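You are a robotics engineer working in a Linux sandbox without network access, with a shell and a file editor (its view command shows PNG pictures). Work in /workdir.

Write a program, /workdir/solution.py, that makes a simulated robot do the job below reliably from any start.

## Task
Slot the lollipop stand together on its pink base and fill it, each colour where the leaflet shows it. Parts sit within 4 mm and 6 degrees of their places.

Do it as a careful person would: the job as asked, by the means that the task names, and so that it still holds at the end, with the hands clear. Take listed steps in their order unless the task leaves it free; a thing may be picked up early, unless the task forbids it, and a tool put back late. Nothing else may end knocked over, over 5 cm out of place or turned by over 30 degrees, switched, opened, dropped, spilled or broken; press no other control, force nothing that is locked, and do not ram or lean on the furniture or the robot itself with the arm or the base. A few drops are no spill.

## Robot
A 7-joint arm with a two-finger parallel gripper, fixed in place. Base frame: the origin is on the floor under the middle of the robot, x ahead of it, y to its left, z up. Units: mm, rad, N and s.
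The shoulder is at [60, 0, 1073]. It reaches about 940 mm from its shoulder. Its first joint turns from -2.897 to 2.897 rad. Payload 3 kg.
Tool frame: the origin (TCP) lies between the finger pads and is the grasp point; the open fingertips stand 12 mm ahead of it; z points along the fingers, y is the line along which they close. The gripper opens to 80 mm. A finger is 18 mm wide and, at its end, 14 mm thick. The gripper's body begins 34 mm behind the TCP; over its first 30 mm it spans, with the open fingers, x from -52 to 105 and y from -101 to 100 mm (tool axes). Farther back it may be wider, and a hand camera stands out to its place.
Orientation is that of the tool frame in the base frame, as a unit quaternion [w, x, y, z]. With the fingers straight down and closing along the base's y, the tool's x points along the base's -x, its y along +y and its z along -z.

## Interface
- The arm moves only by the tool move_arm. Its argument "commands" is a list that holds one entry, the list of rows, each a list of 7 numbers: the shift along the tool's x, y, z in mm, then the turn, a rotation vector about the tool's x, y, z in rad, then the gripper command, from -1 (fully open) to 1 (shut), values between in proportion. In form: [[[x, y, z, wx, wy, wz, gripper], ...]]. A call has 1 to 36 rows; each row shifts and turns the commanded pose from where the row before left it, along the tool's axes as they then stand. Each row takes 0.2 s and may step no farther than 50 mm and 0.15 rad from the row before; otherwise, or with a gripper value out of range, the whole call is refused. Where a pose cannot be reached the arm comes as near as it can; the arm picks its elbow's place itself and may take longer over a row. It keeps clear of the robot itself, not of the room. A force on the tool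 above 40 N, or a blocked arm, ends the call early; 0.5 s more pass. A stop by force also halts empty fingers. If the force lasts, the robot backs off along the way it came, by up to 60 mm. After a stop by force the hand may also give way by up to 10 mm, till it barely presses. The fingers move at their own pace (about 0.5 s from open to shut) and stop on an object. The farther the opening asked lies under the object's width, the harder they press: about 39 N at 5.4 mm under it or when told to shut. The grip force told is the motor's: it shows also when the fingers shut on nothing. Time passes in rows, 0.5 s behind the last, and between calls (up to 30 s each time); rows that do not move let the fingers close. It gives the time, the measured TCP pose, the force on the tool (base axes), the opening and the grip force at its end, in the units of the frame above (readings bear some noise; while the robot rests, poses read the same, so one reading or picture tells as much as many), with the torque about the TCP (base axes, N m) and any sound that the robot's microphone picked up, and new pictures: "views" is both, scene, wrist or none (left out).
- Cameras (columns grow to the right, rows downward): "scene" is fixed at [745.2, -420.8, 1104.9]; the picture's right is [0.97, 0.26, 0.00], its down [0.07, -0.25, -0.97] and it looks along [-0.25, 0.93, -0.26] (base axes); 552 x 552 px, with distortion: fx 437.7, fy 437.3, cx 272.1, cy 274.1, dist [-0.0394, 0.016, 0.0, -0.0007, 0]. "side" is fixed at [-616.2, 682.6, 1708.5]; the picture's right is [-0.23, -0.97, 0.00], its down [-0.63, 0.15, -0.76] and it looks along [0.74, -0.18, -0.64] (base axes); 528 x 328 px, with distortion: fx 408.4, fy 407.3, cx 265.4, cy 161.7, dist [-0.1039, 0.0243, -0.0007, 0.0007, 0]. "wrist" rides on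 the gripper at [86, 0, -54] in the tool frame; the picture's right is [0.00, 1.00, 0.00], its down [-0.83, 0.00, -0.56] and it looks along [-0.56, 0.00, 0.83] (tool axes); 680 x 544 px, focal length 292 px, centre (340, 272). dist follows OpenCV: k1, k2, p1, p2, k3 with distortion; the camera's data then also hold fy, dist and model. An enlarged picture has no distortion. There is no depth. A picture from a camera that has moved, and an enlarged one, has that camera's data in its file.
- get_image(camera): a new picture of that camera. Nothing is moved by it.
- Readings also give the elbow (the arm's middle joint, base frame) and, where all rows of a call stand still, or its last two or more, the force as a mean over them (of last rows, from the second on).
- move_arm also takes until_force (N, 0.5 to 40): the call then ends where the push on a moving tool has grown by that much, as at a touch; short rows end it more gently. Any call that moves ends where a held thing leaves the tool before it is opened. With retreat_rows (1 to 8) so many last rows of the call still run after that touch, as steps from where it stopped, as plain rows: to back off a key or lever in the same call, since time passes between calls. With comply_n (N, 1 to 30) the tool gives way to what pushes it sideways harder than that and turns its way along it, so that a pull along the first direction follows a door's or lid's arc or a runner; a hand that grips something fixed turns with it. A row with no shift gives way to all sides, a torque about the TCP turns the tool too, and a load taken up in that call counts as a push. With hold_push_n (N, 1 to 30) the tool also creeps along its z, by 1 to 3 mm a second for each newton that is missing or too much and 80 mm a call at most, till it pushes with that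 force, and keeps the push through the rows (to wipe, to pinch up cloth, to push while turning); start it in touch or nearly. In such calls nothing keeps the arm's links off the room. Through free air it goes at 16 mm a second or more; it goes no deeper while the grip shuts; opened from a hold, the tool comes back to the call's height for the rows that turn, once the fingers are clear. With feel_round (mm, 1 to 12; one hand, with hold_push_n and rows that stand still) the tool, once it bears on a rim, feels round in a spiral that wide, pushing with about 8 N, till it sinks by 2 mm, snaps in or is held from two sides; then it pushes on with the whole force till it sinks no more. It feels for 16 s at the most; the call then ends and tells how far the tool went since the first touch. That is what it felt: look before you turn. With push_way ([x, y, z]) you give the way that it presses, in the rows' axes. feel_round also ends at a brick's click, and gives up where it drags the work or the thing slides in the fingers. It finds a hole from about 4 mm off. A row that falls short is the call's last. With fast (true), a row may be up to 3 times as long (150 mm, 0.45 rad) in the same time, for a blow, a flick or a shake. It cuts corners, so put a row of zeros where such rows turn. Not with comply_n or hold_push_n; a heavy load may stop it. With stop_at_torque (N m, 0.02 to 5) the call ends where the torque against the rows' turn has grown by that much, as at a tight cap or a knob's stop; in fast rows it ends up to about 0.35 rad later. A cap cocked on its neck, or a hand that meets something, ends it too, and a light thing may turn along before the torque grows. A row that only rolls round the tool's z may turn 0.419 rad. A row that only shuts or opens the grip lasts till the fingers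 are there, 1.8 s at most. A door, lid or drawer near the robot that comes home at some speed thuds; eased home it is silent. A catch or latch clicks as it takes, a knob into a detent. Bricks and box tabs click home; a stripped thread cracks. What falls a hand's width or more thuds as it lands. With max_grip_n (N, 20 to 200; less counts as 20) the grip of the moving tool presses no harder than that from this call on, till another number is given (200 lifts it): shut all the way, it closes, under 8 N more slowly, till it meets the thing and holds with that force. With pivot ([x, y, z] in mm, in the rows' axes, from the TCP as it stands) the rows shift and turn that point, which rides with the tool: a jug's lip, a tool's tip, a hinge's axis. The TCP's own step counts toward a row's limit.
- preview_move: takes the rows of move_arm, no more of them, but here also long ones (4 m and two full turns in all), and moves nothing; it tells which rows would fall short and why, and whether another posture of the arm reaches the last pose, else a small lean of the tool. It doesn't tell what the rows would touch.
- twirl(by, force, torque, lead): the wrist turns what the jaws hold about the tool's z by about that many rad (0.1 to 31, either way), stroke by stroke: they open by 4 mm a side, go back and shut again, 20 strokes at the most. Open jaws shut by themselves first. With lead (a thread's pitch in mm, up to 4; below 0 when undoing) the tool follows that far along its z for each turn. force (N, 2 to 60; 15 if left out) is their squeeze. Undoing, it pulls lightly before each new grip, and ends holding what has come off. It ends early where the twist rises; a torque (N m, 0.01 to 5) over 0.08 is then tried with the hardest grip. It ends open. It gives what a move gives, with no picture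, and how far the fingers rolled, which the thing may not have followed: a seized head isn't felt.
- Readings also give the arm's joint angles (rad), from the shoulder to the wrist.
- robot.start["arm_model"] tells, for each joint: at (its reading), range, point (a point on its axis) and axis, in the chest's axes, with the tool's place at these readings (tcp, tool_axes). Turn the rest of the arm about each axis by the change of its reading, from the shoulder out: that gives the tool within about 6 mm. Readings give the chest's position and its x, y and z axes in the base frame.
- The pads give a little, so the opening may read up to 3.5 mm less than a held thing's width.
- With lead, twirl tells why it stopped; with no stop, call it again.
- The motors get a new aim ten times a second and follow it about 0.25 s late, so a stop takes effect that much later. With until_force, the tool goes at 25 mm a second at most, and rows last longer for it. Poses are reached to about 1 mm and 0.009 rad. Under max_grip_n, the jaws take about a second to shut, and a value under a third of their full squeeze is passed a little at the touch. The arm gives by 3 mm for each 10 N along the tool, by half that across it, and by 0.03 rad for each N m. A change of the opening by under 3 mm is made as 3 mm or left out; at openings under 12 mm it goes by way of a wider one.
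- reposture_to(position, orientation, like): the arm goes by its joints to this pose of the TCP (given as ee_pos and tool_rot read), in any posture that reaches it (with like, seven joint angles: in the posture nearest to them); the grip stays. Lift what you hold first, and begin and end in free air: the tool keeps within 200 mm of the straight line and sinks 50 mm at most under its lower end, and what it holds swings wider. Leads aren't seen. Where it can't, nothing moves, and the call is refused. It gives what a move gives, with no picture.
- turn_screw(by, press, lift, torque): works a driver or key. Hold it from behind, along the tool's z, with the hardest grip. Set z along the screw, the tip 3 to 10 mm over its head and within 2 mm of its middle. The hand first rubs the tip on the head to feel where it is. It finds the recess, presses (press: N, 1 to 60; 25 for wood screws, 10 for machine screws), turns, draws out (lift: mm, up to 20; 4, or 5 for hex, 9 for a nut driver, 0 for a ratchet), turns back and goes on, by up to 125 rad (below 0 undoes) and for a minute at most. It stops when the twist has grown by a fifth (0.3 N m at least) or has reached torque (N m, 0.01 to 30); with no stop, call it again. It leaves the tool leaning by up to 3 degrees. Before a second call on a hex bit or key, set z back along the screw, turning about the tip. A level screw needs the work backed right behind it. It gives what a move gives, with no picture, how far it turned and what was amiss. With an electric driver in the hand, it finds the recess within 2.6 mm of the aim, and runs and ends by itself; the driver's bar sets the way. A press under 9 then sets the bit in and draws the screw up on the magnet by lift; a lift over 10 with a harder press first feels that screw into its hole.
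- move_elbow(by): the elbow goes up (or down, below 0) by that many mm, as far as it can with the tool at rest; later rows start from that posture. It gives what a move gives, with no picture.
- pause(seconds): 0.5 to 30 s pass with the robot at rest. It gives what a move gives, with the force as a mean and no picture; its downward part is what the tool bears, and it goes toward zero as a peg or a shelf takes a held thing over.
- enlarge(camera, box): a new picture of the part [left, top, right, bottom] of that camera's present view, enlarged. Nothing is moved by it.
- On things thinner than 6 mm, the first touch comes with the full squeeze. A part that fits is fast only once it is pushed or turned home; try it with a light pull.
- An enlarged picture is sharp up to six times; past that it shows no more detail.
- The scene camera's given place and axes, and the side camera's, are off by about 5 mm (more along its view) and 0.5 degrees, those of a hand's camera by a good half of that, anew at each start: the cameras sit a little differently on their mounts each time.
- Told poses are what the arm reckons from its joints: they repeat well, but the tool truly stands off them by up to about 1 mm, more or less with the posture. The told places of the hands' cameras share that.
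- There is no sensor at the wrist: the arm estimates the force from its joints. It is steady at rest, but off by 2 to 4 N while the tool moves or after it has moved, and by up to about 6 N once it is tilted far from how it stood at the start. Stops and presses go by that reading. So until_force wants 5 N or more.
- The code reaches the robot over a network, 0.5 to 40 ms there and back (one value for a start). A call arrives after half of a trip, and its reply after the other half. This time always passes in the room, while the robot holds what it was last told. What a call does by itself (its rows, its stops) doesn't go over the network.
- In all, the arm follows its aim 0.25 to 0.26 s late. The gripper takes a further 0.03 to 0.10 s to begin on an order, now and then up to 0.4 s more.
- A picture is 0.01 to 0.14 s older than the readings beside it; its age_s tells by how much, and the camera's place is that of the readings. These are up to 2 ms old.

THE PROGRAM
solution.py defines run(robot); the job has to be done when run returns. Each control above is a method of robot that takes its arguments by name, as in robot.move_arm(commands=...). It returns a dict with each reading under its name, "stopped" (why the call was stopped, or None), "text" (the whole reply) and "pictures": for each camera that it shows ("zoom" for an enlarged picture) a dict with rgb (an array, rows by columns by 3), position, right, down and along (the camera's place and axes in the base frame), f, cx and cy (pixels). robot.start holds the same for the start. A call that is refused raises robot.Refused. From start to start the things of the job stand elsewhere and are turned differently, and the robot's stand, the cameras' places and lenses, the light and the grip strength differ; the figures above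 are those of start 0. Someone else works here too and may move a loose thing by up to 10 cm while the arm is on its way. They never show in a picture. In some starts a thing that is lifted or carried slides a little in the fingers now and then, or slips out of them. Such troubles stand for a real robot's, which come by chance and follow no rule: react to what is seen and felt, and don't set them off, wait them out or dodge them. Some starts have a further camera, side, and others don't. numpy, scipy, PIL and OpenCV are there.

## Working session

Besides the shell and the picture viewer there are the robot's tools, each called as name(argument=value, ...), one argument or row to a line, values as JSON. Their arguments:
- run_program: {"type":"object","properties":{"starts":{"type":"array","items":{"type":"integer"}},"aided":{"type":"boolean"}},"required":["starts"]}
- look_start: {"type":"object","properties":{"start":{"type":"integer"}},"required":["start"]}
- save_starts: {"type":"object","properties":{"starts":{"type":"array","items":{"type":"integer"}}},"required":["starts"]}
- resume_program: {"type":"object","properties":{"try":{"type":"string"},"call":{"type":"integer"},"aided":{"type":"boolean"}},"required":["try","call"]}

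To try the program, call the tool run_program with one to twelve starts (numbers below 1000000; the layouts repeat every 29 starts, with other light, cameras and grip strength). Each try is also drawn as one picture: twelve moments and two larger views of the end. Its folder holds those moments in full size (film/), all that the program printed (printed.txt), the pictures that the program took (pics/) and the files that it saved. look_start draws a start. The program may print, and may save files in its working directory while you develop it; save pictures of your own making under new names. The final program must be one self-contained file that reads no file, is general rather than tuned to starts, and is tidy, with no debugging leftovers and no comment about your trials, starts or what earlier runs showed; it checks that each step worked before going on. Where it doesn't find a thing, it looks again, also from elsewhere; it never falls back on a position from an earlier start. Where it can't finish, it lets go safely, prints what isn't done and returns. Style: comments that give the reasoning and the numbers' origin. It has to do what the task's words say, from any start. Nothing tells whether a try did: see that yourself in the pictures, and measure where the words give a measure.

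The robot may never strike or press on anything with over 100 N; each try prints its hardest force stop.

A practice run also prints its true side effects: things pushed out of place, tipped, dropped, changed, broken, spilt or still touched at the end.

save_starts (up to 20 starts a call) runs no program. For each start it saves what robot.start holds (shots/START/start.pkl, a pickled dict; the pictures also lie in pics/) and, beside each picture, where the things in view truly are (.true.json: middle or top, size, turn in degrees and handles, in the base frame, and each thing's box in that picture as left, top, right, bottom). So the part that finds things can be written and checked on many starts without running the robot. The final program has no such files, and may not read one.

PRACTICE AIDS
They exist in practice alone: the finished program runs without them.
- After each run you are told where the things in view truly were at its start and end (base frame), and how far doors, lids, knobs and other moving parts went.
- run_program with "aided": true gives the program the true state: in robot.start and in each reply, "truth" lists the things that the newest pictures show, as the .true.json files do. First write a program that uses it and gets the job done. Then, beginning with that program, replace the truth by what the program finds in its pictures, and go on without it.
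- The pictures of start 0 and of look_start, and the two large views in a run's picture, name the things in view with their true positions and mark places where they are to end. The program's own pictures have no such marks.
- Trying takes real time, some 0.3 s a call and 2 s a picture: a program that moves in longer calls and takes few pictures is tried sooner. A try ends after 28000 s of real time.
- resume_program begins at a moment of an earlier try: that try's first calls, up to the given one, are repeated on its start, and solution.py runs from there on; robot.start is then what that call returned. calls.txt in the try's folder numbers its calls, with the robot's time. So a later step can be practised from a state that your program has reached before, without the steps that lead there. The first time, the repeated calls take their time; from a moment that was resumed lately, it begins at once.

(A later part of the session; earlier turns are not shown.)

```bash
cd /workdir && ./mk.sh && python3 dev/lint.py; wc -l src/*.py; cat src/a_geometry.py src/b_kinematics.py src/c_shapes.py
```

```text
unused {'force', 'rim'}
unknown attr set()
long [412, 779, 852, 966, 999, 1225, 1227, 1603, 1625, 1688, 1883] lines 1942
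   137 src/a_geometry.py
   144 src/b_kinematics.py
   186 src/c_shapes.py
   206 src/d_vision.py
   247 src/e_finding.py
    97 src/f_arm.py
   294 src/g_planning.py
   117 src/h_stand.py
   514 src/i_job.py
  1942 total
"""Slots the lollipop stand together on its pink base and fills it as the leaflet shows.

The hand camera surveys the table and is calibrated on the base. Every part is then found by fitting its edges to
the pictures, taken with a grip that suits both where it lies and where it goes, measured again in the hand against
the stand, lowered by touch and checked. The order is the leaflet's: sides, rails, card, back row, front row.

Units are mm and rad. A pose is a 4 x 4 matrix, in the base frame unless its name says otherwise.
"""
import contextlib
import functools
import itertools
import typing

import cv2
import numpy as np
from numpy.linalg import inv, norm
from scipy.spatial.transform import Rotation

X, Y, Z = np.eye(3)
DEG = np.pi / 180


class Stuck(Exception):
    """The job cannot be taken further."""


class Retry(Exception):
    """This attempt at a step failed; look again and make another. The views are those that showed the trouble."""

    def __init__(self, message, *views):
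        super().__init__(message)
        self.views = list(views)


class NoWay(Retry):
    """No route was found, and nothing has moved."""


# ---------------------------------------------------------------------------------------------------------------------
# Geometry
# ---------------------------------------------------------------------------------------------------------------------

def shift(*vector):
    pose = np.eye(4)
    pose[:3, 3] = np.ravel(vector)
    return pose


def turn(rotation_vector):
    pose = np.eye(4)
    pose[:3, :3] = cv2.Rodrigues(np.array(rotation_vector, float))[0]
    return pose


def turn_of(pose):
    return Rotation.from_matrix(pose[..., :3, :3]).as_rotvec()


def carry(pose, points):
    return np.asarray(points, float) @ pose[:3, :3].T + pose[:3, 3]


def unit(vectors):
    return vectors / np.maximum(norm(vectors, axis=-1, keepdims=True), 1e-9)


def heading(vector):
    return np.arctan2(vector[1], vector[0])


def level(angle):
    return np.array([np.cos(angle), np.sin(angle), 0.0])


def swing(a, b):
    """The least turn that takes direction a to direction b."""
    axis = np.cross(a, b)
    return turn(unit(axis) * np.arctan2(norm(axis), a @ b))


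def apart(a, b):
    """Distance and angle between two poses."""
    return norm(a[:3, 3] - b[:3, 3]), norm(turn_of(inv(a) @ b))


def box(x0, x1, y0, y1, z0, z1, coat=0.0):
    """A box is the pose of its middle, its half sizes and the thickness of a rounded coat all about it."""
    low, high = np.array([x0, y0, z0], float), np.array([x1, y1, z1], float)
    return shift((low + high) / 2), np.abs(high - low) / 2, coat


def moved(pose, boxes):
    return [(pose @ middle, half, coat) for middle, half, coat in boxes]


def balls_in(boxes, radius):
    """Rows of x, y, z, radius that fill the boxes, so densely that no panel or stick passes between them."""
    balls = []
    for middle, half, coat in boxes:
        r = min(radius, half.min())
        axes = [np.linspace(r - h, h - r, int(np.ceil(2 * (h - r) / (1.5 * radius))) + 1) for h in half]
        centres = carry(middle, list(itertools.product(*axes)))
        balls.append(np.c_[centres, np.full(len(centres), r + coat)])
    return np.vstack(balls)


def room_round(centres, radii, boxes, within=60):
    """Least gap between any ball and any box that is near, for each set of balls in centres (sets, balls, 3)."""
    room = np.full(len(centres), 200.0)
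    centres = centres.astype(np.float32)
    flat = centres.reshape(-1, 3)
    low, high = flat.min(0) - radii.max() - within, flat.max(0) + radii.max() + within
    for middle, half, coat in boxes:
        extent = np.abs(middle[:3, :3]) @ half
        if np.any(middle[:3, 3] + extent < low) or np.any(middle[:3, 3] - extent > high):
            continue
        into = inv(middle).astype(np.float32)
        beyond = np.maximum(np.abs(into[:3, :3] @ flat.T + into[:3, 3:]) - half.astype(np.float32)[:, None], 0)
        gaps = np.sqrt((beyond * beyond).sum(0)).reshape(centres.shape[:2]) - radii - coat
        room = np.minimum(room, gaps.min(1))
    return room


def hidden(points, eye, boxes, grow=0.0):
    """Which of the points lie in or behind one of the boxes, as seen from the eye."""
    blocked = np.zeros(len(points), bool)
    for middle, half, coat in boxes:
        into = inv(middle)
        start = carry(into, points).T
        ray = carry(into, eye)[:, None] - start + 1e-9
        size = (half + 0.9 * coat + grow)[:, None]
        a, b = (-size - start) / ray, (size - start) / ray
        enter, leave = np.minimum(a, b).max(0), np.maximum(a, b).min(0)
        blocked |= (enter < leave) & (leave > 0) & (enter < 1)
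    return blocked


# ---------------------------------------------------------------------------------------------------------------------
# The arm's build
# ---------------------------------------------------------------------------------------------------------------------

DOWN = turn(np.pi * Y)  # fingers down, camera towards the base frame's -x

# The hand in the tool frame, from its data sheet and from enlarged pictures of it.
PALM = box(-19, 19, -102, 104, -127, -34)
BACK_BOX = box(-52, -30, -16, 16, -80, -43)
HAND_BALLS = np.vstack([
    balls_in([PALM], 13), balls_in([BACK_BOX], 6),
    [[92, 0, -65, 21], [70, 0, -77, 9], [55, 0, -84, 9], [40, 0, -91, 9]],  # camera and stalk
    [[0, 0, -130, 48], [0, 0, -170, 50], [0, 0, -215, 56], [0, -68, -128, 25]]])  # flange and wrist


def finger_boxes(opening):
    inner = opening / 2
    return [b for s in (1, -1) for b in (box(-9, 9, s * inner, s * (inner + 14), -6, 12),
                                         box(-10, 10, s * (inner + 9), s * (inner + 20), -14, -6),
                                         box(-11, 11, s * (inner + 12), s * (inner + 26), -36, -14))]


@functools.lru_cache
def hand_balls(opening):
    fingers = finger_boxes(opening)
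    return np.vstack([HAND_BALLS, balls_in(fingers[0::3], 3.5), balls_in(fingers[1::3] + fingers[2::3], 6)])


def about(axis, angles):
    """Rotation matrices about the y (1) or z (2) axis."""
    i, j = (axis + 1) % 3, (axis + 2) % 3
    matrices = np.zeros(np.shape(angles) + (3, 3))
    matrices[..., axis, axis] = 1
    matrices[..., i, i] = matrices[..., j, j] = np.cos(angles)
    matrices[..., j, i] = np.sin(angles)
    matrices[..., i, j] = -np.sin(angles)
    return matrices


class Kinematics:
    """The chain of arm_model with all joints turned to zero: they then turn about z and y in alternation."""
    AXES = (2, 1, 2, 1, 2, 1, 2)
    UPPER_ARM, FOREARM, WRIST = np.array([82.5, 0, 316]), np.array([-82.5, 0, 384]), np.array([-88.0, 0, 207])
    STRAIGHT_ELBOW = np.arctan2(82.5, 316) + np.arctan2(82.5, 384)

    def __init__(self, start):
        self.shoulder = np.add(start["chest position"], start["arm_model"]["point"][0])
        self.low, self.high = np.array(start["arm_model"]["range"], float).T
        self.low[3] = self.STRAIGHT_ELBOW + 0.1  # a straight arm can no longer correct outwards
        self.failed = []  # postures in which the present step has gone wrong

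    def forward(self, postures):
        """Tool poses, and a point on and the direction of each joint's axis, for rows of joint angles."""
        postures = np.atleast_2d(postures)
        links = {2: self.UPPER_ARM, 3: self.FOREARM, 5: self.WRIST}
        frame, point = np.eye(3), np.tile(self.shoulder, (len(postures), 1))
        points, axes = [], []
        for joint, axis in enumerate(self.AXES):
            frame = frame @ about(axis, postures[:, joint])
            points.append(point)
            axes.append(frame[:, :, axis])
            if joint in links:
                point = point + frame @ links[joint]
        tools = np.tile(np.eye(4), (len(postures), 1, 1))
        tools[:, :3, :3], tools[:, :3, 3] = frame, point
        return tools, np.stack(points, 1), np.stack(axes, 1)

    def slack(self, postures):
        return np.minimum(postures - self.low, self.high - postures).min(-1)

    def postures(self, tool):
        """All postures that reach a tool pose, in closed form for each of many angles of the last joint."""
        q7 = np.arange(self.low[6], self.high[6], 0.04)
        frame6 = tool[:3, :3] @ about(2, -q7)
        wrist = tool[:3, 3] - frame6 @ self.WRIST - self.shoulder
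        upper, fore = norm(self.UPPER_ARM), norm(self.FOREARM)
        bend = ((wrist ** 2).sum(1) - upper ** 2 - fore ** 2) / (2 * upper * fore)
        q4 = self.STRAIGHT_ELBOW + np.arccos(np.clip(bend, -1, 1))
        # The line from shoulder to wrist is known in the forearm's frame and in the hand's: joints 5 and 6 join them.
        line4 = about(1, -q4) @ self.UPPER_ARM + self.FOREARM
        line6 = np.einsum("nji,nj->ni", frame6, wrist)
        share = line4[:, 2] / np.maximum(np.hypot(line6[:, 0], line6[:, 2]), 1e-9)
        keep = np.repeat(np.flatnonzero((np.abs(bend) < 1) & (np.abs(share) < 1)), 2)
        q7, q4, frame6, line4, line6, share = (a[keep] for a in (q7, q4, frame6, line4, line6, share))
        q6 = np.arccos(share) * (-1.0) ** np.arange(len(keep)) - np.arctan2(line6[:, 0], line6[:, 2])
        line5 = np.einsum("nij,nj->ni", about(1, q6), line6)
        q5 = heading(line4.T) - heading(line5.T)
        frame3 = frame6 @ about(1, -q6) @ about(2, -q5) @ about(1, -q4)
        q1, q2 = heading(frame3[:, :, 2].T), np.arccos(np.clip(frame3[:, 2, 2], -1, 1))
        q3 = np.arctan2(frame3[:, 2, 1], -frame3[:, 2, 0])
        postures = np.vstack([np.c_[q1, q2, q3, q4, q5, q6, q7], np.c_[q1 + np.pi, -q2, q3 + np.pi, q4, q5, q6, q7]])
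        postures = (postures - self.low) % (2 * np.pi) + self.low
        return postures[self.slack(postures) > 0.08]

    def jacobians(self, postures):
        """Tool poses, and how they follow the joints; shifts are in units of 300 mm, to weigh about like turns."""
        tools, points, axes = self.forward(postures)
        shifts = np.cross(axes, tools[:, None, :3, 3] - points) / 300
        return tools, np.concatenate([shifts, axes], 2).transpose(0, 2, 1)

    def follow(self, posture, goal):
        """The posture in which a straight move to the goal ends, or None if it runs into a joint's limit."""
        for _ in range(60):
            (tool,), (jacobian,) = self.jacobians(posture)
            error = np.r_[(goal[:3, 3] - tool[:3, 3]) / 300, turn_of(goal @ inv(tool))]
            if norm(error) < 2e-4:
                return posture
            error *= min(1, 0.08 / norm(error))
            posture = posture + jacobian.T @ np.linalg.solve(jacobian @ jacobian.T + 1e-3 * np.eye(6), error)
            if self.slack(posture) < 0.02:
                break
        return None

    def bend_to(self, postures, points):
        """Nearby postures that put the TCP at the points, with the tool not turned by much."""
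        weights, firsts, first_tools = np.array([1, 1, 1, 0.15, 0.15, 0.15]), postures, self.forward(postures)[0]
        for _ in range(20):
            tools, jacobians = self.jacobians(postures)
            errors = np.c_[(points - tools[:, :3, 3]) / 300, turn_of(first_tools @ inv(tools))] * weights
            weighted = (jacobians * weights[:, None]).transpose(0, 2, 1)
            steps = np.linalg.solve(weighted @ weighted.transpose(0, 2, 1) + 0.03 * np.eye(7),
                                    weighted @ errors[..., None] + 0.005 * (firsts - postures)[..., None])[..., 0]
            steps *= 0.2 / np.maximum(norm(steps, axis=1, keepdims=True), 0.2)
            postures = np.clip(postures + steps, self.low + 0.12, self.high - 0.12)
        return postures

    def strain(self, postures):
        """A cost that grows near joint limits, singular postures and failed ones, and as the elbow sinks or swings."""
        near_limit = np.maximum(0, 1 - np.minimum(postures - self.low, self.high - postures) / 0.4)
        agility = np.linalg.svd(self.jacobians(postures)[1], compute_uv=False)[:, -1]
        elbow_height = self.forward(postures)[1][:, 3, 2] - self.shoulder[2]
        return (3 * (near_limit ** 2).sum(1) + 6 * np.maximum(0, 1 - agility / 0.2) ** 2
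                + (330 - elbow_height) / 300 + 0.25 * postures[:, 2] ** 2
                + sum(1.5 * np.exp(-2 * ((postures - failed) ** 2).sum(1)) for failed in self.failed))

    def arm_balls(self, postures):
        """Tool poses, and balls round elbow, forearm and wrist, whose motor stands out along joint 6."""
        tools, points, axes = self.forward(postures)
        elbow, wrist = points[:, 3], points[:, 4]
        centres = [elbow, wrist, wrist + 70 * axes[:, 5], wrist - 70 * axes[:, 5]]
        centres += [wrist - back * axes[:, 4] for back in (90, 180, 270, 360)]
        return tools, np.stack(centres, 1), np.array([105, 62, 60, 60, 85, 75, 70, 70.0])


# ---------------------------------------------------------------------------------------------------------------------
# The kit. Sizes are measured in enlarged pictures of the parts. Each part's origin is the middle of its underside, with
# x along its length; a lollipop's is the middle of its ball, with the stick pointing down.
# ---------------------------------------------------------------------------------------------------------------------

BASE_HEIGHT, SLOT_X, SLOT_DEPTH = 24.0, 92.0, 14.0
SIDE_HEIGHT, POST_X, POST_WIDTH, FORK_X, FORK_FLOOR = 175.0, 48.5, 33.0, 48.0, 150.0
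SEATS = ((6.0, 85.0), (-42.0, 40.0))  # middle and height of a side's back and front seat for a rail
LIP_HEIGHT = 10.0
RAIL_WIDTH, RAIL_HEIGHT, RAIL_NOTCH, HOLE_XS, HOLE_DEPTH = 30.0, 22.0, 5.0, (-56.0, 0.0, 56.0), 18.0
CARD_HEIGHT, CARD_THICKNESS, CARD_NOTCH = 92.0, 3.0, 12.0
BALL_RADIUS, FRILL_RADIUS, STICK_RADIUS, STICK_START, STICK_END = 13.6, 6.2, 1.97, 22.3, 77.5
GROOVE_YS, GROOVE_FLOOR, HOLDER_HEIGHT = (-44.0, 0.0, 44.0), 6.0, 26.0
SHEET = shift(5 * Z) @ turn(-30 * DEG * X)  # the A3 sheet on its easel: x to the reader's right, z up the page
FLAVOURS = ("red", "yellow", "green")


def edge(start, end, normal_a, normal_b):
    """Samples of a convex edge: rows of place, direction and the normals of the two faces that meet in it."""
    start, end = np.array(start, float), np.array(end, float)
    count = int(max(2, 2.5 * np.sqrt(norm(end - start))))  # short edges get more than their share: they fix the ends
    places = start + np.outer((np.arange(count) + 1) / (count + 1), end - start)
    return np.hstack([places, np.tile(np.r_[unit(end - start), normal_a, normal_b], (count, 1))])


def prism(outline, thickness):
    """Edges of a panel in the xz plane, from its outline taken anticlockwise."""
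    corners = np.insert(np.array(outline, float), 1, 0, axis=1)
    half, edges = thickness / 2 * Y, []
    for before, here, after in zip(np.roll(corners, 1, 0), corners, np.roll(corners, -1, 0)):
        behind, ahead = np.cross(Y, unit(here - before)), np.cross(Y, unit(after - here))
        edges += [edge(here + s * half, after + s * half, ahead, s * Y) for s in (1, -1)]
        if behind @ unit(after - here) < -0.4:  # a convex corner, and not a step of a rounding
            edges.append(edge(here - half, here + half, behind, ahead))
    return np.vstack(edges)


def slab(length, width, top, bottom=0):
    return prism([(-length / 2, bottom), (length / 2, bottom), (length / 2, top), (-length / 2, top)], width)


def notched(height, half_notch, depth, rounding=0):
    """Outline of a part, 216 mm long, whose two notches go over the sides."""
    notch = [(-half_notch, 0), (-half_notch, depth), (half_notch, depth), (half_notch, 0)]
    corner = [(108 - rounding * (1 - np.cos(angle)), height - rounding * (1 - np.sin(angle)))
              for angle in np.linspace(0, np.pi / 2, 5 if rounding else 1)]
    return [(-108, 0), *[(at + x, z) for at in (-SLOT_X, SLOT_X) for x, z in notch], (108, 0),
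            *corner, *[(-x, z) for x, z in corner[::-1]]]


def rim(corners, lean):
    """Edges round an opening, taken anticlockwise from above, whose wall leans out by that much from upright."""
    return np.vstack([edge(a, b, Z, np.cos(lean) * np.cross(Z, unit(b - a)) + np.sin(lean) * Z)
                      for a, b in zip(corners, np.roll(corners, -1, 0))])


class Shape:
    """What a kind of thing looks like (colour, edges) and what room it takes (boxes, balls)."""

    def __init__(self, name, colour, boxes, edges=None, least_score=1.2):
        self.name, self.colour, self.boxes, self.edges = name, colour, boxes, edges
        self.balls = balls_in(boxes, 8)
        self.inside = self.balls[::1 + len(self.balls) // 150, :3]
        self.least_score = least_score  # share of the edges seen plus share of the inside that has the colour

    def outline(self, eye):
        """Places, directions and outward normals of the edges that face the eye; creases have no outward normal."""
        places, directions, a, b = np.split(self.edges, 4, axis=1)
        sees_a, sees_b = (((eye - places) * normal).sum(1) > 0 for normal in (a, b))
        shown = (sees_a | sees_b) & ~hidden(places, eye, self.boxes, grow=-0.11 * self.boxes[0][1].min())
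        return places[shown], directions[shown], ((a + b) * (sees_a ^ sees_b)[:, None])[shown]


class Part(Shape):
    """A shape whose feet go into the stand, and find their way from play off.

    snags are the heights above their place at which the feet can meet something instead, from the first to the last.
    sag is about how far it can slide down in the fingers and still be held: it is carried that much higher.
    """

    def __init__(self, *shape, feet, snags, play, sag):
        super().__init__(*shape)
        self.feet, self.play, self.sag = np.array(feet, float), play, sag
        self.entry, self.home = snags[0], 0.56 * snags[-1]  # below home it is past the last snag


class Lollipop(Part):
    PROFILE = ([(18 - down, down, -1) for down in (9, 10.3, 11.6, 13)]  # radius, way down from the ball's middle, slope
               + [(0.44 * down - 3, down, 0.44) for down in (17, 19, 21)]
               + [(STICK_RADIUS, down, 0) for down in np.linspace(STICK_START + 4, STICK_END - 4, 9)])

    def __init__(self, colour):
        super().__init__(colour + " lollipop", colour, [
            box(0, 0, 0, 0, 0, 0, BALL_RADIUS), box(0, 0, 0, 0, -18, -18, 7),
            box(0, 0, 0, 0, STICK_RADIUS - STICK_END, -STICK_START, STICK_RADIUS)],
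            feet=[-STICK_END * Z], snags=[HOLE_DEPTH], play=2, sag=10)
        self.balls = balls_in(self.boxes, 3)
        self.inside = 9 * unit(np.array(list(itertools.product((-1, 0, 1), repeat=3))))

    def outline(self, eye):
        """The limbs of the ball, of the wrapper's neck and of the stick, the frill's rim and the stick's end."""
        across = unit(np.cross(Z, eye))
        around = np.arange(0, 360, 9)[:, None] * DEG
        lean = BALL_RADIUS / norm(eye)
        ring = np.cos(around) * across + np.sin(around) * np.cross(unit(eye), across)
        normals = np.sqrt(max(0, 1 - lean ** 2)) * ring + lean * unit(eye)
        rows = [np.r_[BALL_RADIUS * n, unit(np.cross(n, eye)), n] for n in normals if n[2] > -0.45]
        for (radius, down, flare), s in itertools.product(self.PROFILE, (1, -1)):
            facing = (radius - flare * (eye[2] + down)) / max(norm(eye[:2]), 1)  # where the eye's ray grazes the cone
            if abs(facing) < 0.6:
                spoke = facing * np.cross(across, Z) + s * np.sqrt(1 - facing ** 2) * across
                rows.append(np.r_[radius * spoke - down * Z, unit(Z - flare * spoke), unit(spoke + flare * Z)])
        height = unit(eye + STICK_START * Z)[2]
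        if abs(height) < 0.35:  # the crimped rim makes a clean line only when it is seen nearly edge on
            for angle in np.array([-55, -45, -35, -25, 25, 35, 45, 55]) * DEG:
                spoke = np.cos(angle) * np.copysign(1, height) * np.cross(across, Z) + np.sin(angle) * across
                rows.append(np.r_[FRILL_RADIUS * spoke - STICK_START * Z, np.cross(Z, spoke), -Z])
        end = (STICK_RADIUS - STICK_END) * Z
        beyond = -unit(np.cross(eye - end, across))
        for angle in np.linspace(-0.6, 0.6, 7):
            n = np.cos(angle) * beyond + np.sin(angle) * across
            rows.append(np.r_[end + STICK_RADIUS * n, unit(np.cross(n, eye - end)), n])
        places, directions, normals = np.split(np.array(rows), 3, axis=1)
        rays = unit(eye - places)
        behind_ball = (norm(np.cross(places, rays), axis=1) < BALL_RADIUS + 1) & ((places * rays).sum(1) < -5)
        return places[~behind_ball], directions[~behind_ball], normals[~behind_ball]


BASE = Shape("base", "pink", [box(-118, 118, -78, 78, 0, BASE_HEIGHT)], np.vstack(
    [slab(236, 156, BASE_HEIGHT, 4)]  # it stands on feet
    + [rim(np.array([[3.4, -65.5, 0], [3.4, 65.5, 0], [-3.4, 65.5, 0], [-3.4, -65.5, 0]]) + [x, 0, BASE_HEIGHT - 0.8], 0)
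       for x in (-SLOT_X, SLOT_X)]))  # the dark of a slot begins below its chamfer
SIDE = Part("side", "wood", [
    box(-65, 65, -3, 3, 0, 40), box(-65, -57.5, -3, 3, 30, 50), box(-26.5, -10, -3, 3, 30, 50),
    box(-18, 65, -3, 3, 30, 85), box(-18, -9.5, -3, 3, 75, 95), box(21.5, 40, -3, 3, 75, 95),
    box(32, 65, -3, 3, 75, 150), box(32, 46, -3, 3, 140, 175), box(50, 65, -3, 3, 140, 175)], prism([
        (-65, 0), (65, 0), (65, 175), (51.7, 175), (50, 172), (50, 150), (46, 150), (46, 172), (44.3, 175), (32, 175),
        (32, 95), (23, 95), (21.5, 92.5), (21.5, 85), (-9.5, 85), (-9.5, 92.5), (-11, 95), (-18, 95), (-18, 50),
        (-25, 50), (-26.5, 47.5), (-26.5, 40), (-57.5, 40), (-57.5, 47.5), (-59, 50), (-65, 50)], 6),
    feet=[-65 * X, 65 * X], snags=[SLOT_DEPTH], play=1.5, sag=20)
RAIL = Part("rail", "white", [box(-108, 108, -15, 15, 0, RAIL_HEIGHT)], np.vstack(
    [prism(notched(RAIL_HEIGHT, 3.5, RAIL_NOTCH), RAIL_WIDTH)]
    + [rim(np.array([3.9 * level(a) + [x, 0, RAIL_HEIGHT] for a in np.arange(0, 360, 30) * DEG]), 45 * DEG)
       for x in HOLE_XS]),
    feet=[-SLOT_X * X, SLOT_X * X], snags=[LIP_HEIGHT + RAIL_NOTCH, RAIL_NOTCH], play=1, sag=5)
CARD = Part("card", "blue", [box(-108, 108, -1.5, 1.5, 0, CARD_HEIGHT)],
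            prism(notched(CARD_HEIGHT, 3.7, CARD_NOTCH, 4), CARD_THICKNESS), 0.65,
            feet=[-SLOT_X * X, SLOT_X * X], snags=[SIDE_HEIGHT - FORK_FLOOR + CARD_NOTCH, CARD_NOTCH],
            play=1, sag=15)
HOLDER = Shape("panel holder", "wood", [box(-115, 115, -62, 62, 0, HOLDER_HEIGHT)],
               slab(230, 124, HOLDER_HEIGHT), 0.9)
BLOCK = Shape("drilled block", "wood", [box(-90, 90, -55, 55, 0, 28)], slab(180, 110, 28))
LEAFLET = Shape("leaflet", "white", moved(SHEET, [box(-210, 210, 0, 4, 0, 297)]),
                (slab(420, 1, 297).reshape(-1, 3) @ SHEET[:3, :3].T).reshape(-1, 12) + np.pad(SHEET[:3, 3], (0, 9)))
LOLLIPOPS = {colour: Lollipop(colour) for colour in FLAVOURS}
KIT = {LEAFLET: 1, SIDE: 2, RAIL: 2, CARD: 1, **dict.fromkeys(LOLLIPOPS.values(), 2)}


class Thing:
    """One thing on the table, in the hand or in the stand."""

    def __init__(self, shape, pose):
        self.shape, self.pose = shape, pose

    @property
    def boxes(self):
        return moved(self.pose, self.shape.boxes)

    @property
    def middle(self):
        return carry(self.pose, self.shape.balls[:, :3].mean(0))


def lying(thing, height):
    """The nearest pose in which a thing lies on a level surface: on its underside, or on ball and stick's end."""
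    up = Z
    if isinstance(thing.shape, Lollipop):
        dip = np.arcsin((BALL_RADIUS - STICK_RADIUS) / (STICK_END - STICK_RADIUS))
        up, height = np.cos(dip) * level(heading(thing.pose[:3, 2])) + np.sin(dip) * Z, height + BALL_RADIUS
    return shift(*thing.pose[:2, 3], height) @ swing(thing.pose[:3, 2], up) @ shift(-thing.pose[:3, 3]) @ thing.pose


def boxes_of(things, but=()):
    return [b for thing in things if thing not in but for b in thing.boxes]
```

```bash
cd /workdir && cat src/d_vision.py src/e_finding.py
```

```text
# ---------------------------------------------------------------------------------------------------------------------
# Pictures, and fitting shapes to them
# ---------------------------------------------------------------------------------------------------------------------

# Middle and half width of the hue (degrees), least and greatest saturation and least brightness, under white light.
COLOURS = {"pink": (338, 12, 0.40, 1.1, 0.10), "red": (359, 11, 0.22, 1.1, 0.10), "yellow": (52, 13, 0.25, 1.1, 0.15),
           "green": (120, 35, 0.20, 1.1, 0.06), "wood": (29, 11, 0.27, 0.80, 0.10), "blue": (210, 16, 0.44, 1.1, 0.10),
           "table": (212, 25, 0.11, 0.48, 0.10), "white": (0, 200, -0.1, 0.15, 0.50)}


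def ramp(value, width):
    return np.clip(0.5 + value / width, 0, 1)


def likeness(rgb, colour):
    """How well each pixel fits a colour's name, from 0 to 1."""
    hue, saturation, value = cv2.split(cv2.cvtColor(rgb, cv2.COLOR_RGB2HSV))
    middle, half, least, most, dimmest = COLOURS[colour]
    return (ramp(half - np.abs((hue - middle + 180) % 360 - 180), 6) * ramp(saturation - least, 0.08)
            * ramp(most - saturation, 0.08) * ramp(value - dimmest, 0.5 * dimmest))


class Camera:
    """What has to be learnt of a camera at each start: its colour cast, and how it sits off its told place."""

    def __init__(self):
        self.gains, self.offset = np.ones(3, np.float32), np.eye(4)


class View:
    """A picture without distortion, with the boxes (hand, held part) that stood before the camera."""

    def __init__(self, picture, camera, screens=()):
        self.camera, self.screens, self.raw = camera, list(screens), picture["rgb"]
        self.told = shift(picture["position"])
        self.told[:3, :3] = Rotation.from_matrix(np.c_[picture["right"], picture["down"], picture["along"]]).as_matrix()
        self.focal = picture["f"]
        self.centre = np.array([picture["cx"], picture["cy"]]) - 0.5  # from the picture's corner to array indices
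        balanced = np.minimum(self.raw * (camera.gains / np.float32(255)), 1)  # keeps an overexposed white white
        self.rgb = cv2.GaussianBlur(balanced, (0, 0), 0.7)

    @property
    def pose(self):
        return self.told @ self.camera.offset

    def pixels_of(self, ahead):
        """Pixels of points that are given in the camera's frame."""
        return self.centre + self.focal * ahead[..., :2] / np.maximum(ahead[..., 2:], 1e-3)

    def project(self, points):
        return self.pixels_of(carry(inv(self.pose), points))

    def at_height(self, pixel, height):
        ray = self.pose[:3, :3] @ np.r_[(pixel - self.centre) / self.focal, 1]
        return self.pose[:3, 3] + np.multiply.outer((height - self.pose[2, 3]) / min(ray[2], -1e-3), ray)

    def shows(self, points, screens=()):
        pixels = self.project(points)
        shown = np.all((pixels > 3) & (pixels < np.array(self.rgb.shape[1::-1]) - 4), axis=-1)
        shown[shown] = ~hidden(points[shown], self.pose[:3, 3], self.screens, grow=1.5)
        shown[shown] = ~hidden(points[shown], self.pose[:3, 3], screens, grow=-0.3)
        return shown

    def sample(self, pixels):
        pixels = np.clip(pixels, -9, 9999).astype(np.float32)
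        return cv2.remap(self.rgb, pixels[..., 0], pixels[..., 1], cv2.INTER_LINEAR, borderMode=cv2.BORDER_REPLICATE)


class Sighting:
    """The steps in colour that one view shows near the expected edges of one thing."""
    CHOICES = 5

    def __init__(self, view, shape, pose, screens):
        self.view, self.shape = view, shape
        places, directions, outward = shape.outline(carry(inv(pose), view.pose[:3, 3]))
        pixels = view.project(carry(pose, places))
        along = view.project(carry(pose, places + 0.1 * directions)) - pixels
        scale = view.focal / norm(carry(pose, places) - view.pose[:3, 3], axis=1)
        keep = view.shows(carry(pose, places), screens) & (norm(along, axis=1) > 0.01 * scale)  # not seen end on
        self.places, self.pixels, self.along = places[keep], pixels[keep], unit(along[keep])
        self.normals = self.along[:, ::-1] * [1, -1]
        out = ((view.project(carry(pose, self.places + 0.1 * outward[keep])) - self.pixels) * self.normals).sum(1)
        self.normals[out < 0] *= -1
        self.on_outline = outward[keep].any(1)

    def search(self, reach):
        """Notes, for each edge sample, the strongest few steps within its reach (pixels) across the edge."""
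        offsets = np.arange(-np.ceil(reach.max()) - 3, np.ceil(reach.max()) + 3.1, 0.5)
        lines = self.pixels[:, None] + offsets[:, None] * self.normals[:, None]
        profile = sum(self.view.sample(lines + aside * self.along[:, None]) for aside in (-1, 0, 1)) / 3
        own = likeness(profile, self.shape.colour)
        if isinstance(self.shape, Lollipop):  # stick and print are white
            own = np.maximum(own * (self.places[:, 2:] > -STICK_START - 1), likeness(1.5 * profile, "white"))
        inside, outside = own[:, :-8], own[:, 8:]
        step = norm(profile[:, 3:] - profile[:, :-3], axis=2)
        step = (step[:, 1:] + step[:, :-1]) / 2
        before, here, after = step[:, 1:-3], step[:, 2:-2], step[:, 3:-1]
        # A sharpening camera rings beside a strong step, so weak neighbours of one do not count.
        peak = (here > before) & (here >= after) & (here > 0.3 * cv2.dilate(here, np.ones((1, 13), np.uint8)))
        peak &= np.abs(offsets[4:-4]) <= reach[:, None]
        contrast = here / (0.15 + profile[:, 4:-4].max(2))
        strength = peak * contrast ** 2 / (contrast ** 2 + 0.06 ** 2)
        strength *= np.where(self.on_outline[:, None], 0.3 + 0.3 * inside + 0.4 * inside * (1 - outside), 0.6)
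        places = offsets[4:-4] + 0.25 * (after - before) / np.maximum(2 * here - before - after, 1e-6) * peak
        best = np.argsort(-strength, axis=1)[:, :self.CHOICES]
        self.steps, self.strengths, self.coloured = (np.take_along_axis(a, best, 1) for a in (places, strength, inside))

    def offsets(self, camera_from_thing):
        return ((self.view.pixels_of(carry(camera_from_thing, self.places)) - self.pixels) * self.normals).sum(1)


class Fit:
    """Finds the values, in units of their spread, at which the expected edges lie best on the seen ones.

    arrange(values) gives the pose of each of the shapes, and may also set the camera's offset. support is the share
    of the expected edges that were seen, for the direction of motion in which that share is least: a rail that has
    slid along itself fails by its ends. colour is the share of the seen outline with the right colour inside.
    """

    def __init__(self, shapes, views, arrange, count, screens=()):
        self.values, self.share, self.support, self.colour, self.samples = np.zeros(count), 0.0, 0.0, 0.0, 0
        self.closeness, self.seen = 0.0, 0
        for widest, starts in ((60, 40), (12, 8), (2.5, 1)):
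            poses = arrange(self.values)
            sightings = []
            for index, view in itertools.product(range(len(shapes)), views):
                others = [b for k, shape in enumerate(shapes) if k != index for b in moved(poses[k], shape.boxes)]
                sighting = Sighting(view, shapes[index], poses[index], [*screens, *others])
                if len(sighting.places):
                    sightings.append((index, sighting))
            self.samples = sum(len(s.places) for _, s in sightings)
            if self.samples < 15:
                self.share = self.support = 0.0
                break
            slopes = self.slopes(sightings, arrange)
            for (_, sighting), slope in zip(sightings, slopes):
                sighting.search(np.clip(2.5 * norm(slope, axis=1) + 2, 0, widest))
            self.settle([s for _, s in sightings], np.vstack(slopes), starts, widest)
        self.poses = arrange(self.values)

    def slopes(self, sightings, arrange):
        """How far each edge sample moves across its edge for a unit of each value."""
        columns = []
        for nudge in np.eye(len(self.values)) * 0.01:
            poses = arrange(self.values + nudge)
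            columns.append([s.offsets(inv(s.view.pose) @ poses[index]) / 0.01 for index, s in sightings])
        return [np.stack(of_sighting, 1) for of_sighting in zip(*columns)]

    def settle(self, sightings, slopes, starts, widest):
        """From several starts at once: share each sample among its steps, solve, and narrow the sharing."""
        steps, strengths, coloured, on_outline = (np.concatenate([getattr(s, name) for s in sightings])
                                                  for name in ("steps", "strengths", "coloured", "on_outline"))
        identity = np.eye(len(self.values))
        changes = np.random.default_rng(0).normal(size=(starts, len(identity))) * (np.arange(starts) > 0)[:, None]
        alike = max(1, len(steps) / 60)  # neighbouring samples err alike, so they count as about 60 in all
        first = np.clip(0.5 * np.median(norm(slopes, axis=1)), 1, widest / 3)
        for width in np.r_[np.geomspace(first, 0.6, 9), 0.6, 0.6]:
            errors = steps - (changes @ slopes.T)[:, :, None]
            pull = strengths * np.exp(-0.5 * (errors / width) ** 2)
            share = pull / (pull.sum(2, keepdims=True) + 0.15) / (alike * width ** 2)
            normal = (slopes.T * share.sum(2)[:, None, :]) @ slopes + identity
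            wanted = (share * errors).sum(2) @ slopes - (self.values + changes)
            changes = changes + np.linalg.solve(normal, wanted[..., None])[..., 0]
        best = np.argmax(pull.max(2).sum(1) / alike - 0.15 * ((self.values + changes) ** 2).sum(1))
        self.values, self.closeness = self.values + changes[best], pull[best].max(1).mean()
        matched = (np.abs(errors[best]) < 1.3) & (strengths > 0.12)
        seen, due = matched.any(1), matched.any(1) | on_outline  # a crease may be lit so evenly that it does not show
        told, possible = (slopes[k].T @ slopes[k] + 4 * alike * identity for k in (seen, due))
        self.seen, self.share = seen.sum(), seen.sum() / max(due.sum(), 1)
        self.support = min(np.linalg.eigvals(inv(possible) @ told).real.min(), self.share)
        self.colour = (coloured * matched).max(1)[on_outline].sum() / max((seen & on_outline).sum(), 1)

    @property
    def pose(self):
        return self.poses[0]

    @property
    def good(self):
        return self.support > 0.42 and self.support * self.colour > 0.14


def fit_things(things, views, shifts, turns, screens=(), frame=None):
    """Fits things as one body that may be off by about shifts (mm) and turns (rad) along and about a frame's axes."""
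    frame = shift(things[0].middle) if frame is None else frame
    spread = np.r_[np.broadcast_to(shifts, 3), np.broadcast_to(turns, 3)]
    local = [inv(frame) @ thing.pose for thing in things]

    def arrange(values):
        change = frame @ shift((values * spread)[:3]) @ turn((values * spread)[3:])
        return [change @ pose for pose in local]

    return Fit([thing.shape for thing in things], views, arrange, 6, screens)


def calibrate(camera, base, views):
    """Fits the base and the camera's offset (told as about 3 mm and 0.3 degrees) to views from all round."""
    spread = np.array([6, 6, 6, 0.002, 0.002, 0.04, 3, 3, 4, 0.006, 0.006, 0.006])

    def arrange(values):
        place, lean, offset, twist = np.split(values * spread, 4)
        camera.offset = shift(offset) @ turn(twist)
        return [base.pose @ shift(place) @ turn(lean)]

    return Fit([BASE], views, arrange, 12)


# ---------------------------------------------------------------------------------------------------------------------
# Finding things whose places are not known
# ---------------------------------------------------------------------------------------------------------------------

def blobs(view, colour, closing=3):
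    """Area, middle and box of each patch of a colour, the largest first."""
    mask = (likeness(view.rgb, colour) > 0.5).astype(np.uint8)
    mask = cv2.morphologyEx(mask, cv2.MORPH_CLOSE, cv2.getStructuringElement(cv2.MORPH_ELLIPSE, (closing, closing)))
    count, _, stats, middles = cv2.connectedComponentsWithStats(mask)
    return sorted(((stats[k, 4], middles[k], stats[k, :4]) for k in range(1, count)), key=lambda blob: -blob[0])


def base_rays(views):
    """Eye and direction towards the base, for each view that shows a large pink patch whole."""
    rays = []
    for view in views:
        for area, middle, (left, top, width, height) in blobs(view, "pink", 7)[:1]:
            if area > 2500 and min(left, top) > 0 and left + width < view.rgb.shape[1]:
                eye = view.pose[:3, 3]
                rays.append((eye, unit(view.at_height(middle, eye[2] - 100) - eye)))
    return rays


def meeting_point(rays):
    across = [np.eye(3) - np.outer(direction, direction) for _, direction in rays]
    return np.linalg.solve(sum(across), sum(a @ eye for a, (eye, _) in zip(across, rays)))


class Plan:
    """The views' colours laid on a level plane. What lies in that plane is sharp, and all else smears."""
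    CELL = 4.0

    def __init__(self, views, middle, half_size, height):
        ticks = np.arange(-half_size, half_size + 1, self.CELL)
        self.points = np.stack([*np.meshgrid(ticks + middle[0], ticks + middle[1]),
                                np.full((len(ticks),) * 2, float(height))], -1)
        self.layers = [(view.sample(view.project(self.points)), view.shows(self.points)) for view in views]

    def of(self, colour):
        return (sum(likeness(rgb, colour) * shown for rgb, shown in self.layers)
                / np.maximum(sum(shown for _, shown in self.layers), 1)).astype(np.float32)

    def table_outline(self):
        count, labels, stats, _ = cv2.connectedComponentsWithStats(
            cv2.morphologyEx((self.of("table") > 0.6).astype(np.uint8), cv2.MORPH_OPEN, np.ones((5, 5), np.uint8)))
        large = [k for k in range(1, count) if stats[k, 4] > 0.05 * stats[1:, 4].max()]
        return cv2.convexHull(self.points[np.isin(labels, large)][:, :2].astype(np.float32))

    def matches(self, colours, footprint, surround, full_turn=False):
        """Level poses, the best first, at which the footprint has the colours and the rest of the surround is table."""
        evidence = sum(self.of(colour) for colour in colours) - self.of("table")
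        radius = int(norm(surround, axis=1).max() / self.CELL) + 1
        angles = np.arange(0, 360 if full_turn else 180, 4) * DEG
        scores = []
        for angle in angles:
            inner, outer = (cv2.fillPoly(np.zeros((2 * radius + 1,) * 2, np.float32), [np.int32(
                16 * (np.dot(polygon, about(2, angle)[:2, :2].T) / self.CELL + radius))], 1.0, shift=4)
                for polygon in (footprint, surround))
            ring = outer * (1 - inner)
            scores.append(cv2.filter2D(evidence, -1, 0.6 * inner / inner.sum() - 0.4 * ring / ring.sum()))
        best, which = np.max(scores, 0), np.argmax(scores, 0)
        peaks = np.argwhere((best == cv2.dilate(best, np.ones((9, 9), np.uint8))) & (best > 0.33))
        return [shift(self.points[i, j]) @ turn(angles[which[i, j]] * Z)
                for i, j in sorted(peaks, key=lambda peak: -best[tuple(peak)])[:8]]


def rectangle(length, width, ahead=0.0):
    return np.array([[1, 1], [-1, 1], [-1, -1], [1, -1]]) * [length / 2, width / 2] + [0, ahead]


class Scene:
    """All that is known to be on the table."""

    def __init__(self):
        self.table_height, self.table_outline, self.things = 0.0, None, []

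    def missing(self):
        return [shape.name for shape, count in KIT.items() if len(self.all(shape)) < count]

    def gone(self, thing, pose, views):
        """Whether the views look on where the thing would be in this pose, and show another colour there."""
        points, screens = carry(pose, thing.shape.inside), boxes_of(self.things, [thing])
        shown = sum(view.shows(points, screens).mean() for view in views)
        return shown > 0.6 and colour_share(views, points[None], thing.shape.colour, screens)[0] < 0.15

    def all(self, shape):
        return [thing for thing in self.things if thing.shape is shape]

    def from_edge(self, point):
        """How far inside the table's outline a point lies."""
        return cv2.pointPolygonTest(self.table_outline, (float(point[0]), float(point[1])), True)

    def possible(self, thing, leeway=0):
        """Whether a thing can be there: over the table, not inside another, and, if a lollipop, not afloat."""
        bearers = self.all(HOLDER) if thing.shape in (SIDE, CARD) else []
        centres = carry(thing.pose, thing.shape.balls[:, :3])
        gaps = room_round(centres[:, None], np.zeros(1), boxes_of(self.things, bearers))
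        if self.from_edge(thing.pose[:3, 3]) < -30:
            return False
        if isinstance(thing.shape, Lollipop):
            lies = min(gaps[0], centres[0, 2] - self.table_height) < BALL_RADIUS + 9 + leeway
            return gaps[0] > 6 and (lies or (thing.pose[2, 2] > 0.3 and gaps.min() < 5 + leeway))
        return np.mean(gaps < 4) < 0.08

    def locate(self, thing, views, shifts, turns):
        """Fits a thing. Far views tell little of its height, so it is taken to lie on the table if that fits as well."""
        screens = boxes_of(self.things, [thing])
        fit = fit_things([thing], views, shifts, turns, screens)
        flat = Thing(thing.shape, lying(Thing(thing.shape, fit.pose), self.table_height))
        if isinstance(thing.shape, Lollipop) and np.all(np.less(apart(flat.pose, fit.pose), (15, 0.5))):
            flat_fit = fit_things([flat], views, (3, 3, 0.5), (0.01, 0.01, 0.1), screens)
            return flat_fit if flat_fit.closeness > 0.85 * fit.closeness else fit
        return fit

    def add_best(self, shape, guesses, views, shifts, turns, count):
        """Fits the shape from each guess, and adds the best fits until there are count things of this shape."""
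        screens, scored = boxes_of(self.things), []
        for guess in guesses:
            if self.possible(Thing(shape, guess), leeway=15):
                fit = self.locate(Thing(shape, guess), views, shifts, turns)
                filled = colour_share(views, carry(fit.pose, shape.inside)[None], shape.colour, screens)[0]
                scored += [(fit.support + filled, fit)] if fit.good else []
        for score, fit in sorted(scored, key=lambda entry: -entry[0]):
            if score > shape.least_score and len(self.all(shape)) < count and self.possible(Thing(shape, fit.pose)):
                again = self.locate(Thing(shape, fit.pose), views, shifts, turns)
                self.things.append(Thing(shape, max(fit, again, key=lambda fit: fit.support).pose))

    def plan(self, views, height):
        low, high = self.table_outline.min(0)[0], self.table_outline.max(0)[0]
        return Plan(views, (low + high) / 2, (high - low).max() / 2, self.table_height + height)

    def find_slabs(self, shape, colours, views, count):
        """Things that stand flat on the table and are oblong from above."""
        if len(self.all(shape)) < count:
            length, width, height = 2 * shape.boxes[0][1]
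            tops = self.plan(views, height).matches(colours, rectangle(length, width),
                                                    rectangle(length + 40, width + 40))
            self.add_best(shape, [top @ shift(-height * Z) for top in tops], views, (6, 6, 0.5),
                          (0.003, 0.003, 0.05), count)

    def find_leaflet(self, views):
        """Only the sheet's foot lies in the table's plane: it is a white band with the table before it."""
        if not self.all(LEAFLET):
            feet = self.plan(views, 0).matches(["white"], rectangle(420, 30, 15), rectangle(480, 50, -5), True)
            self.add_best(LEAFLET, feet[:3], views, (10, 10, 1), (0.015, 0.015, 0.04), 1)

    def find_racked(self, shape, views, count):
        """Panels in the holder: slides the shape along each groove, either way round, to where its colour is."""
        for holder in self.all(HOLDER) if len(self.all(shape)) < count else []:
            inside = shape.balls[shape.balls[:, 2] > 25, :3]
            high = shape.edges[(shape.edges[:, 2] > 45) & (shape.edges[:, 10] > 0.5)]
            outside = (high[:, :3] + 10 * high[:, 6:9]) * [1, 0, 1]
            guesses = []
            for groove in GROOVE_YS:
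                poses = [holder.pose @ shift(x, groove, GROOVE_FLOOR) @ turn(angle * Z)
                         for x in range(-70, 71, 4) for angle in ((0, np.pi) if shape is SIDE else (0,))]
                within, beyond = (colour_share(views, np.array([carry(pose, points) for pose in poses]), shape.colour,
                                               boxes_of(self.all(CARD))) for points in (inside, outside))
                best = np.argmax(within - 0.5 * beyond)
                if within[best] > 0.08:  # views from straight above show little of a panel's face
                    guesses.append(poses[best])
            self.add_best(shape, guesses, views, (3, 3, 1), (0.035, 0.035, 0.02), count)

    def find_lollipops(self, colour, views, count):
        """Follows the ray through each patch of the colour to the height at which the other views show it too."""
        shape, screens, balls = LOLLIPOPS[colour], boxes_of(self.things), []
        if len(self.all(shape)) >= count:
            return
        known = boxes_of(self.all(shape))
        rises = np.r_[BALL_RADIUS:190:3]
        for view in views:
            for area, middle, _ in blobs(view, colour, 5)[:12]:
                centres = view.at_height(middle, self.table_height + rises)
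                sizes = np.pi * (view.focal * BALL_RADIUS / carry(inv(view.pose), centres)[:, 2]) ** 2
                likely = (area > 0.3 * sizes) & (area < 5 * sizes) & view.shows(centres, screens)
                likely &= room_round(centres[:, None], np.zeros(1), screens) > 8
                likely &= view.shows(centres[:1], known)  # else the patch is that of a lollipop already found
                if likely.any() and self.from_edge(centres[likely][-1]) > -150:
                    share = colour_share(views, centres[:, None] + shape.inside, colour, screens) * likely - rises / 1500
                    if share.max() > 0.3:
                        balls.append((share.max(), centres[np.argmax(share)]))
        centres = []
        for _, centre in sorted(balls, key=lambda ball: -ball[0]):
            if all(norm(centre - other) > 15 for other in centres) and self.from_edge(centre) > -30:
                centres.append(centre)
        guesses = [shift(centre - 3 * way) @ swing(-Z, way)  # the wrapper's frill draws the patch towards the stick
                   for centre in centres[:6] for way in self.stick_ways(centre, views)]
        self.add_best(shape, guesses, views, 3, 0.1, count)

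    def stick_ways(self, centre, views):
        """The likeliest directions of a ball's stick: those of a white line that is brighter than its two flanks."""
        ways = np.array([np.cos(dip) * level(angle) - np.sin(dip) * Z for dip in np.arange(-57, 91, 6) * DEG
                         for angle in np.arange(0, 360, 3 / max(np.cos(dip), 0.05)) * DEG])
        ways = ways[centre[2] + STICK_END * ways[:, 2] > self.table_height - 12]
        points = centre + ways[:, None] * np.linspace(STICK_START + 4, STICK_END - 4, 10)[:, None]
        total, seen = np.zeros(len(ways)), np.zeros(len(ways))
        for view in views:
            pixels, shown = view.project(points), view.shows(points, boxes_of(self.things))
            flank = unit(pixels[:, -1:] - pixels[:, :1])[..., ::-1] * [1, -1] * (
                7 * view.focal / norm(centre - view.pose[:3, 3]))
            white = [view.sample(pixels + aside * flank).min(2) for aside in (-1, -0.25, 0, 0.25, 1)]
            ridge = np.max(white[1:4], 0) - np.maximum(white[0], white[4])
            total, seen = total + (np.clip(ridge, -0.02, 0.15) * shown).sum(1), seen + shown.sum(1)
        scores, chosen = total / (seen + 0.2 * seen.max() + 1), []
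        for index in np.argsort(-scores)[:200]:
            if scores[index] > 0.4 * scores.max() and all(ways[index] @ way < np.cos(20 * DEG) for way in chosen):
                chosen.append(ways[index])
        return chosen[:3]

    def find_missing(self, views):
        """Large things come first, since they hide smaller ones and bear prints that look like them."""
        self.find_leaflet(views)
        self.find_slabs(HOLDER, ["wood", "blue"], views, 1)
        self.find_slabs(BLOCK, ["wood"], views, 1)
        self.find_racked(CARD, views, 1)
        self.find_racked(SIDE, views, 2)
        self.find_slabs(RAIL, ["white"], views, 2)
        for colour in FLAVOURS:
            self.find_lollipops(colour, views, 2)


def colour_share(views, points, colour, screens):
    """For each set of points (sets, points, 3), the share of their sightings that have the colour."""
    total, seen = np.zeros(len(points)), np.zeros(len(points))
    for view in views:
        shown = view.shows(points, screens)
        total += (likeness(view.sample(view.project(points)), colour) * shown).sum(1)
        seen += shown.sum(1)
    return total / (seen + 0.5 * points.shape[1])  # a glimpse of a few points proves little


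def read_leaflet(leaflet, views):
    """The colours of the back and the front row, from the left, or None if the views do not show them clearly.

    The leaflet's last panel shows the stand from above, card at the top, with the balls at these places on the page.
    """
    spots = np.array([[[x + dx, 0, z + dz] for dx in (-2, 0, 2) for dz in (-2, 0, 2)]
                      for z in (67, 48) for x in (130, 151.5, 173)])
    grids = [carry(leaflet.pose @ SHEET, spots + [dx, 0, dz]) for dx in range(-6, 7, 3) for dz in range(-6, 7, 3)]
    shares = max((np.array([colour_share(views, grid, colour, []) for colour in FLAVOURS]) for grid in grids),
                 key=lambda shares: shares.max(0).sum())
    colours, (_, second, first) = [FLAVOURS[k] for k in shares.argmax(0)], np.sort(shares, 0)
    if np.all(first > 2 * second + 0.1) and sorted(colours) == sorted(2 * FLAVOURS):
        return colours[:3], colours[3:]
    return None
```

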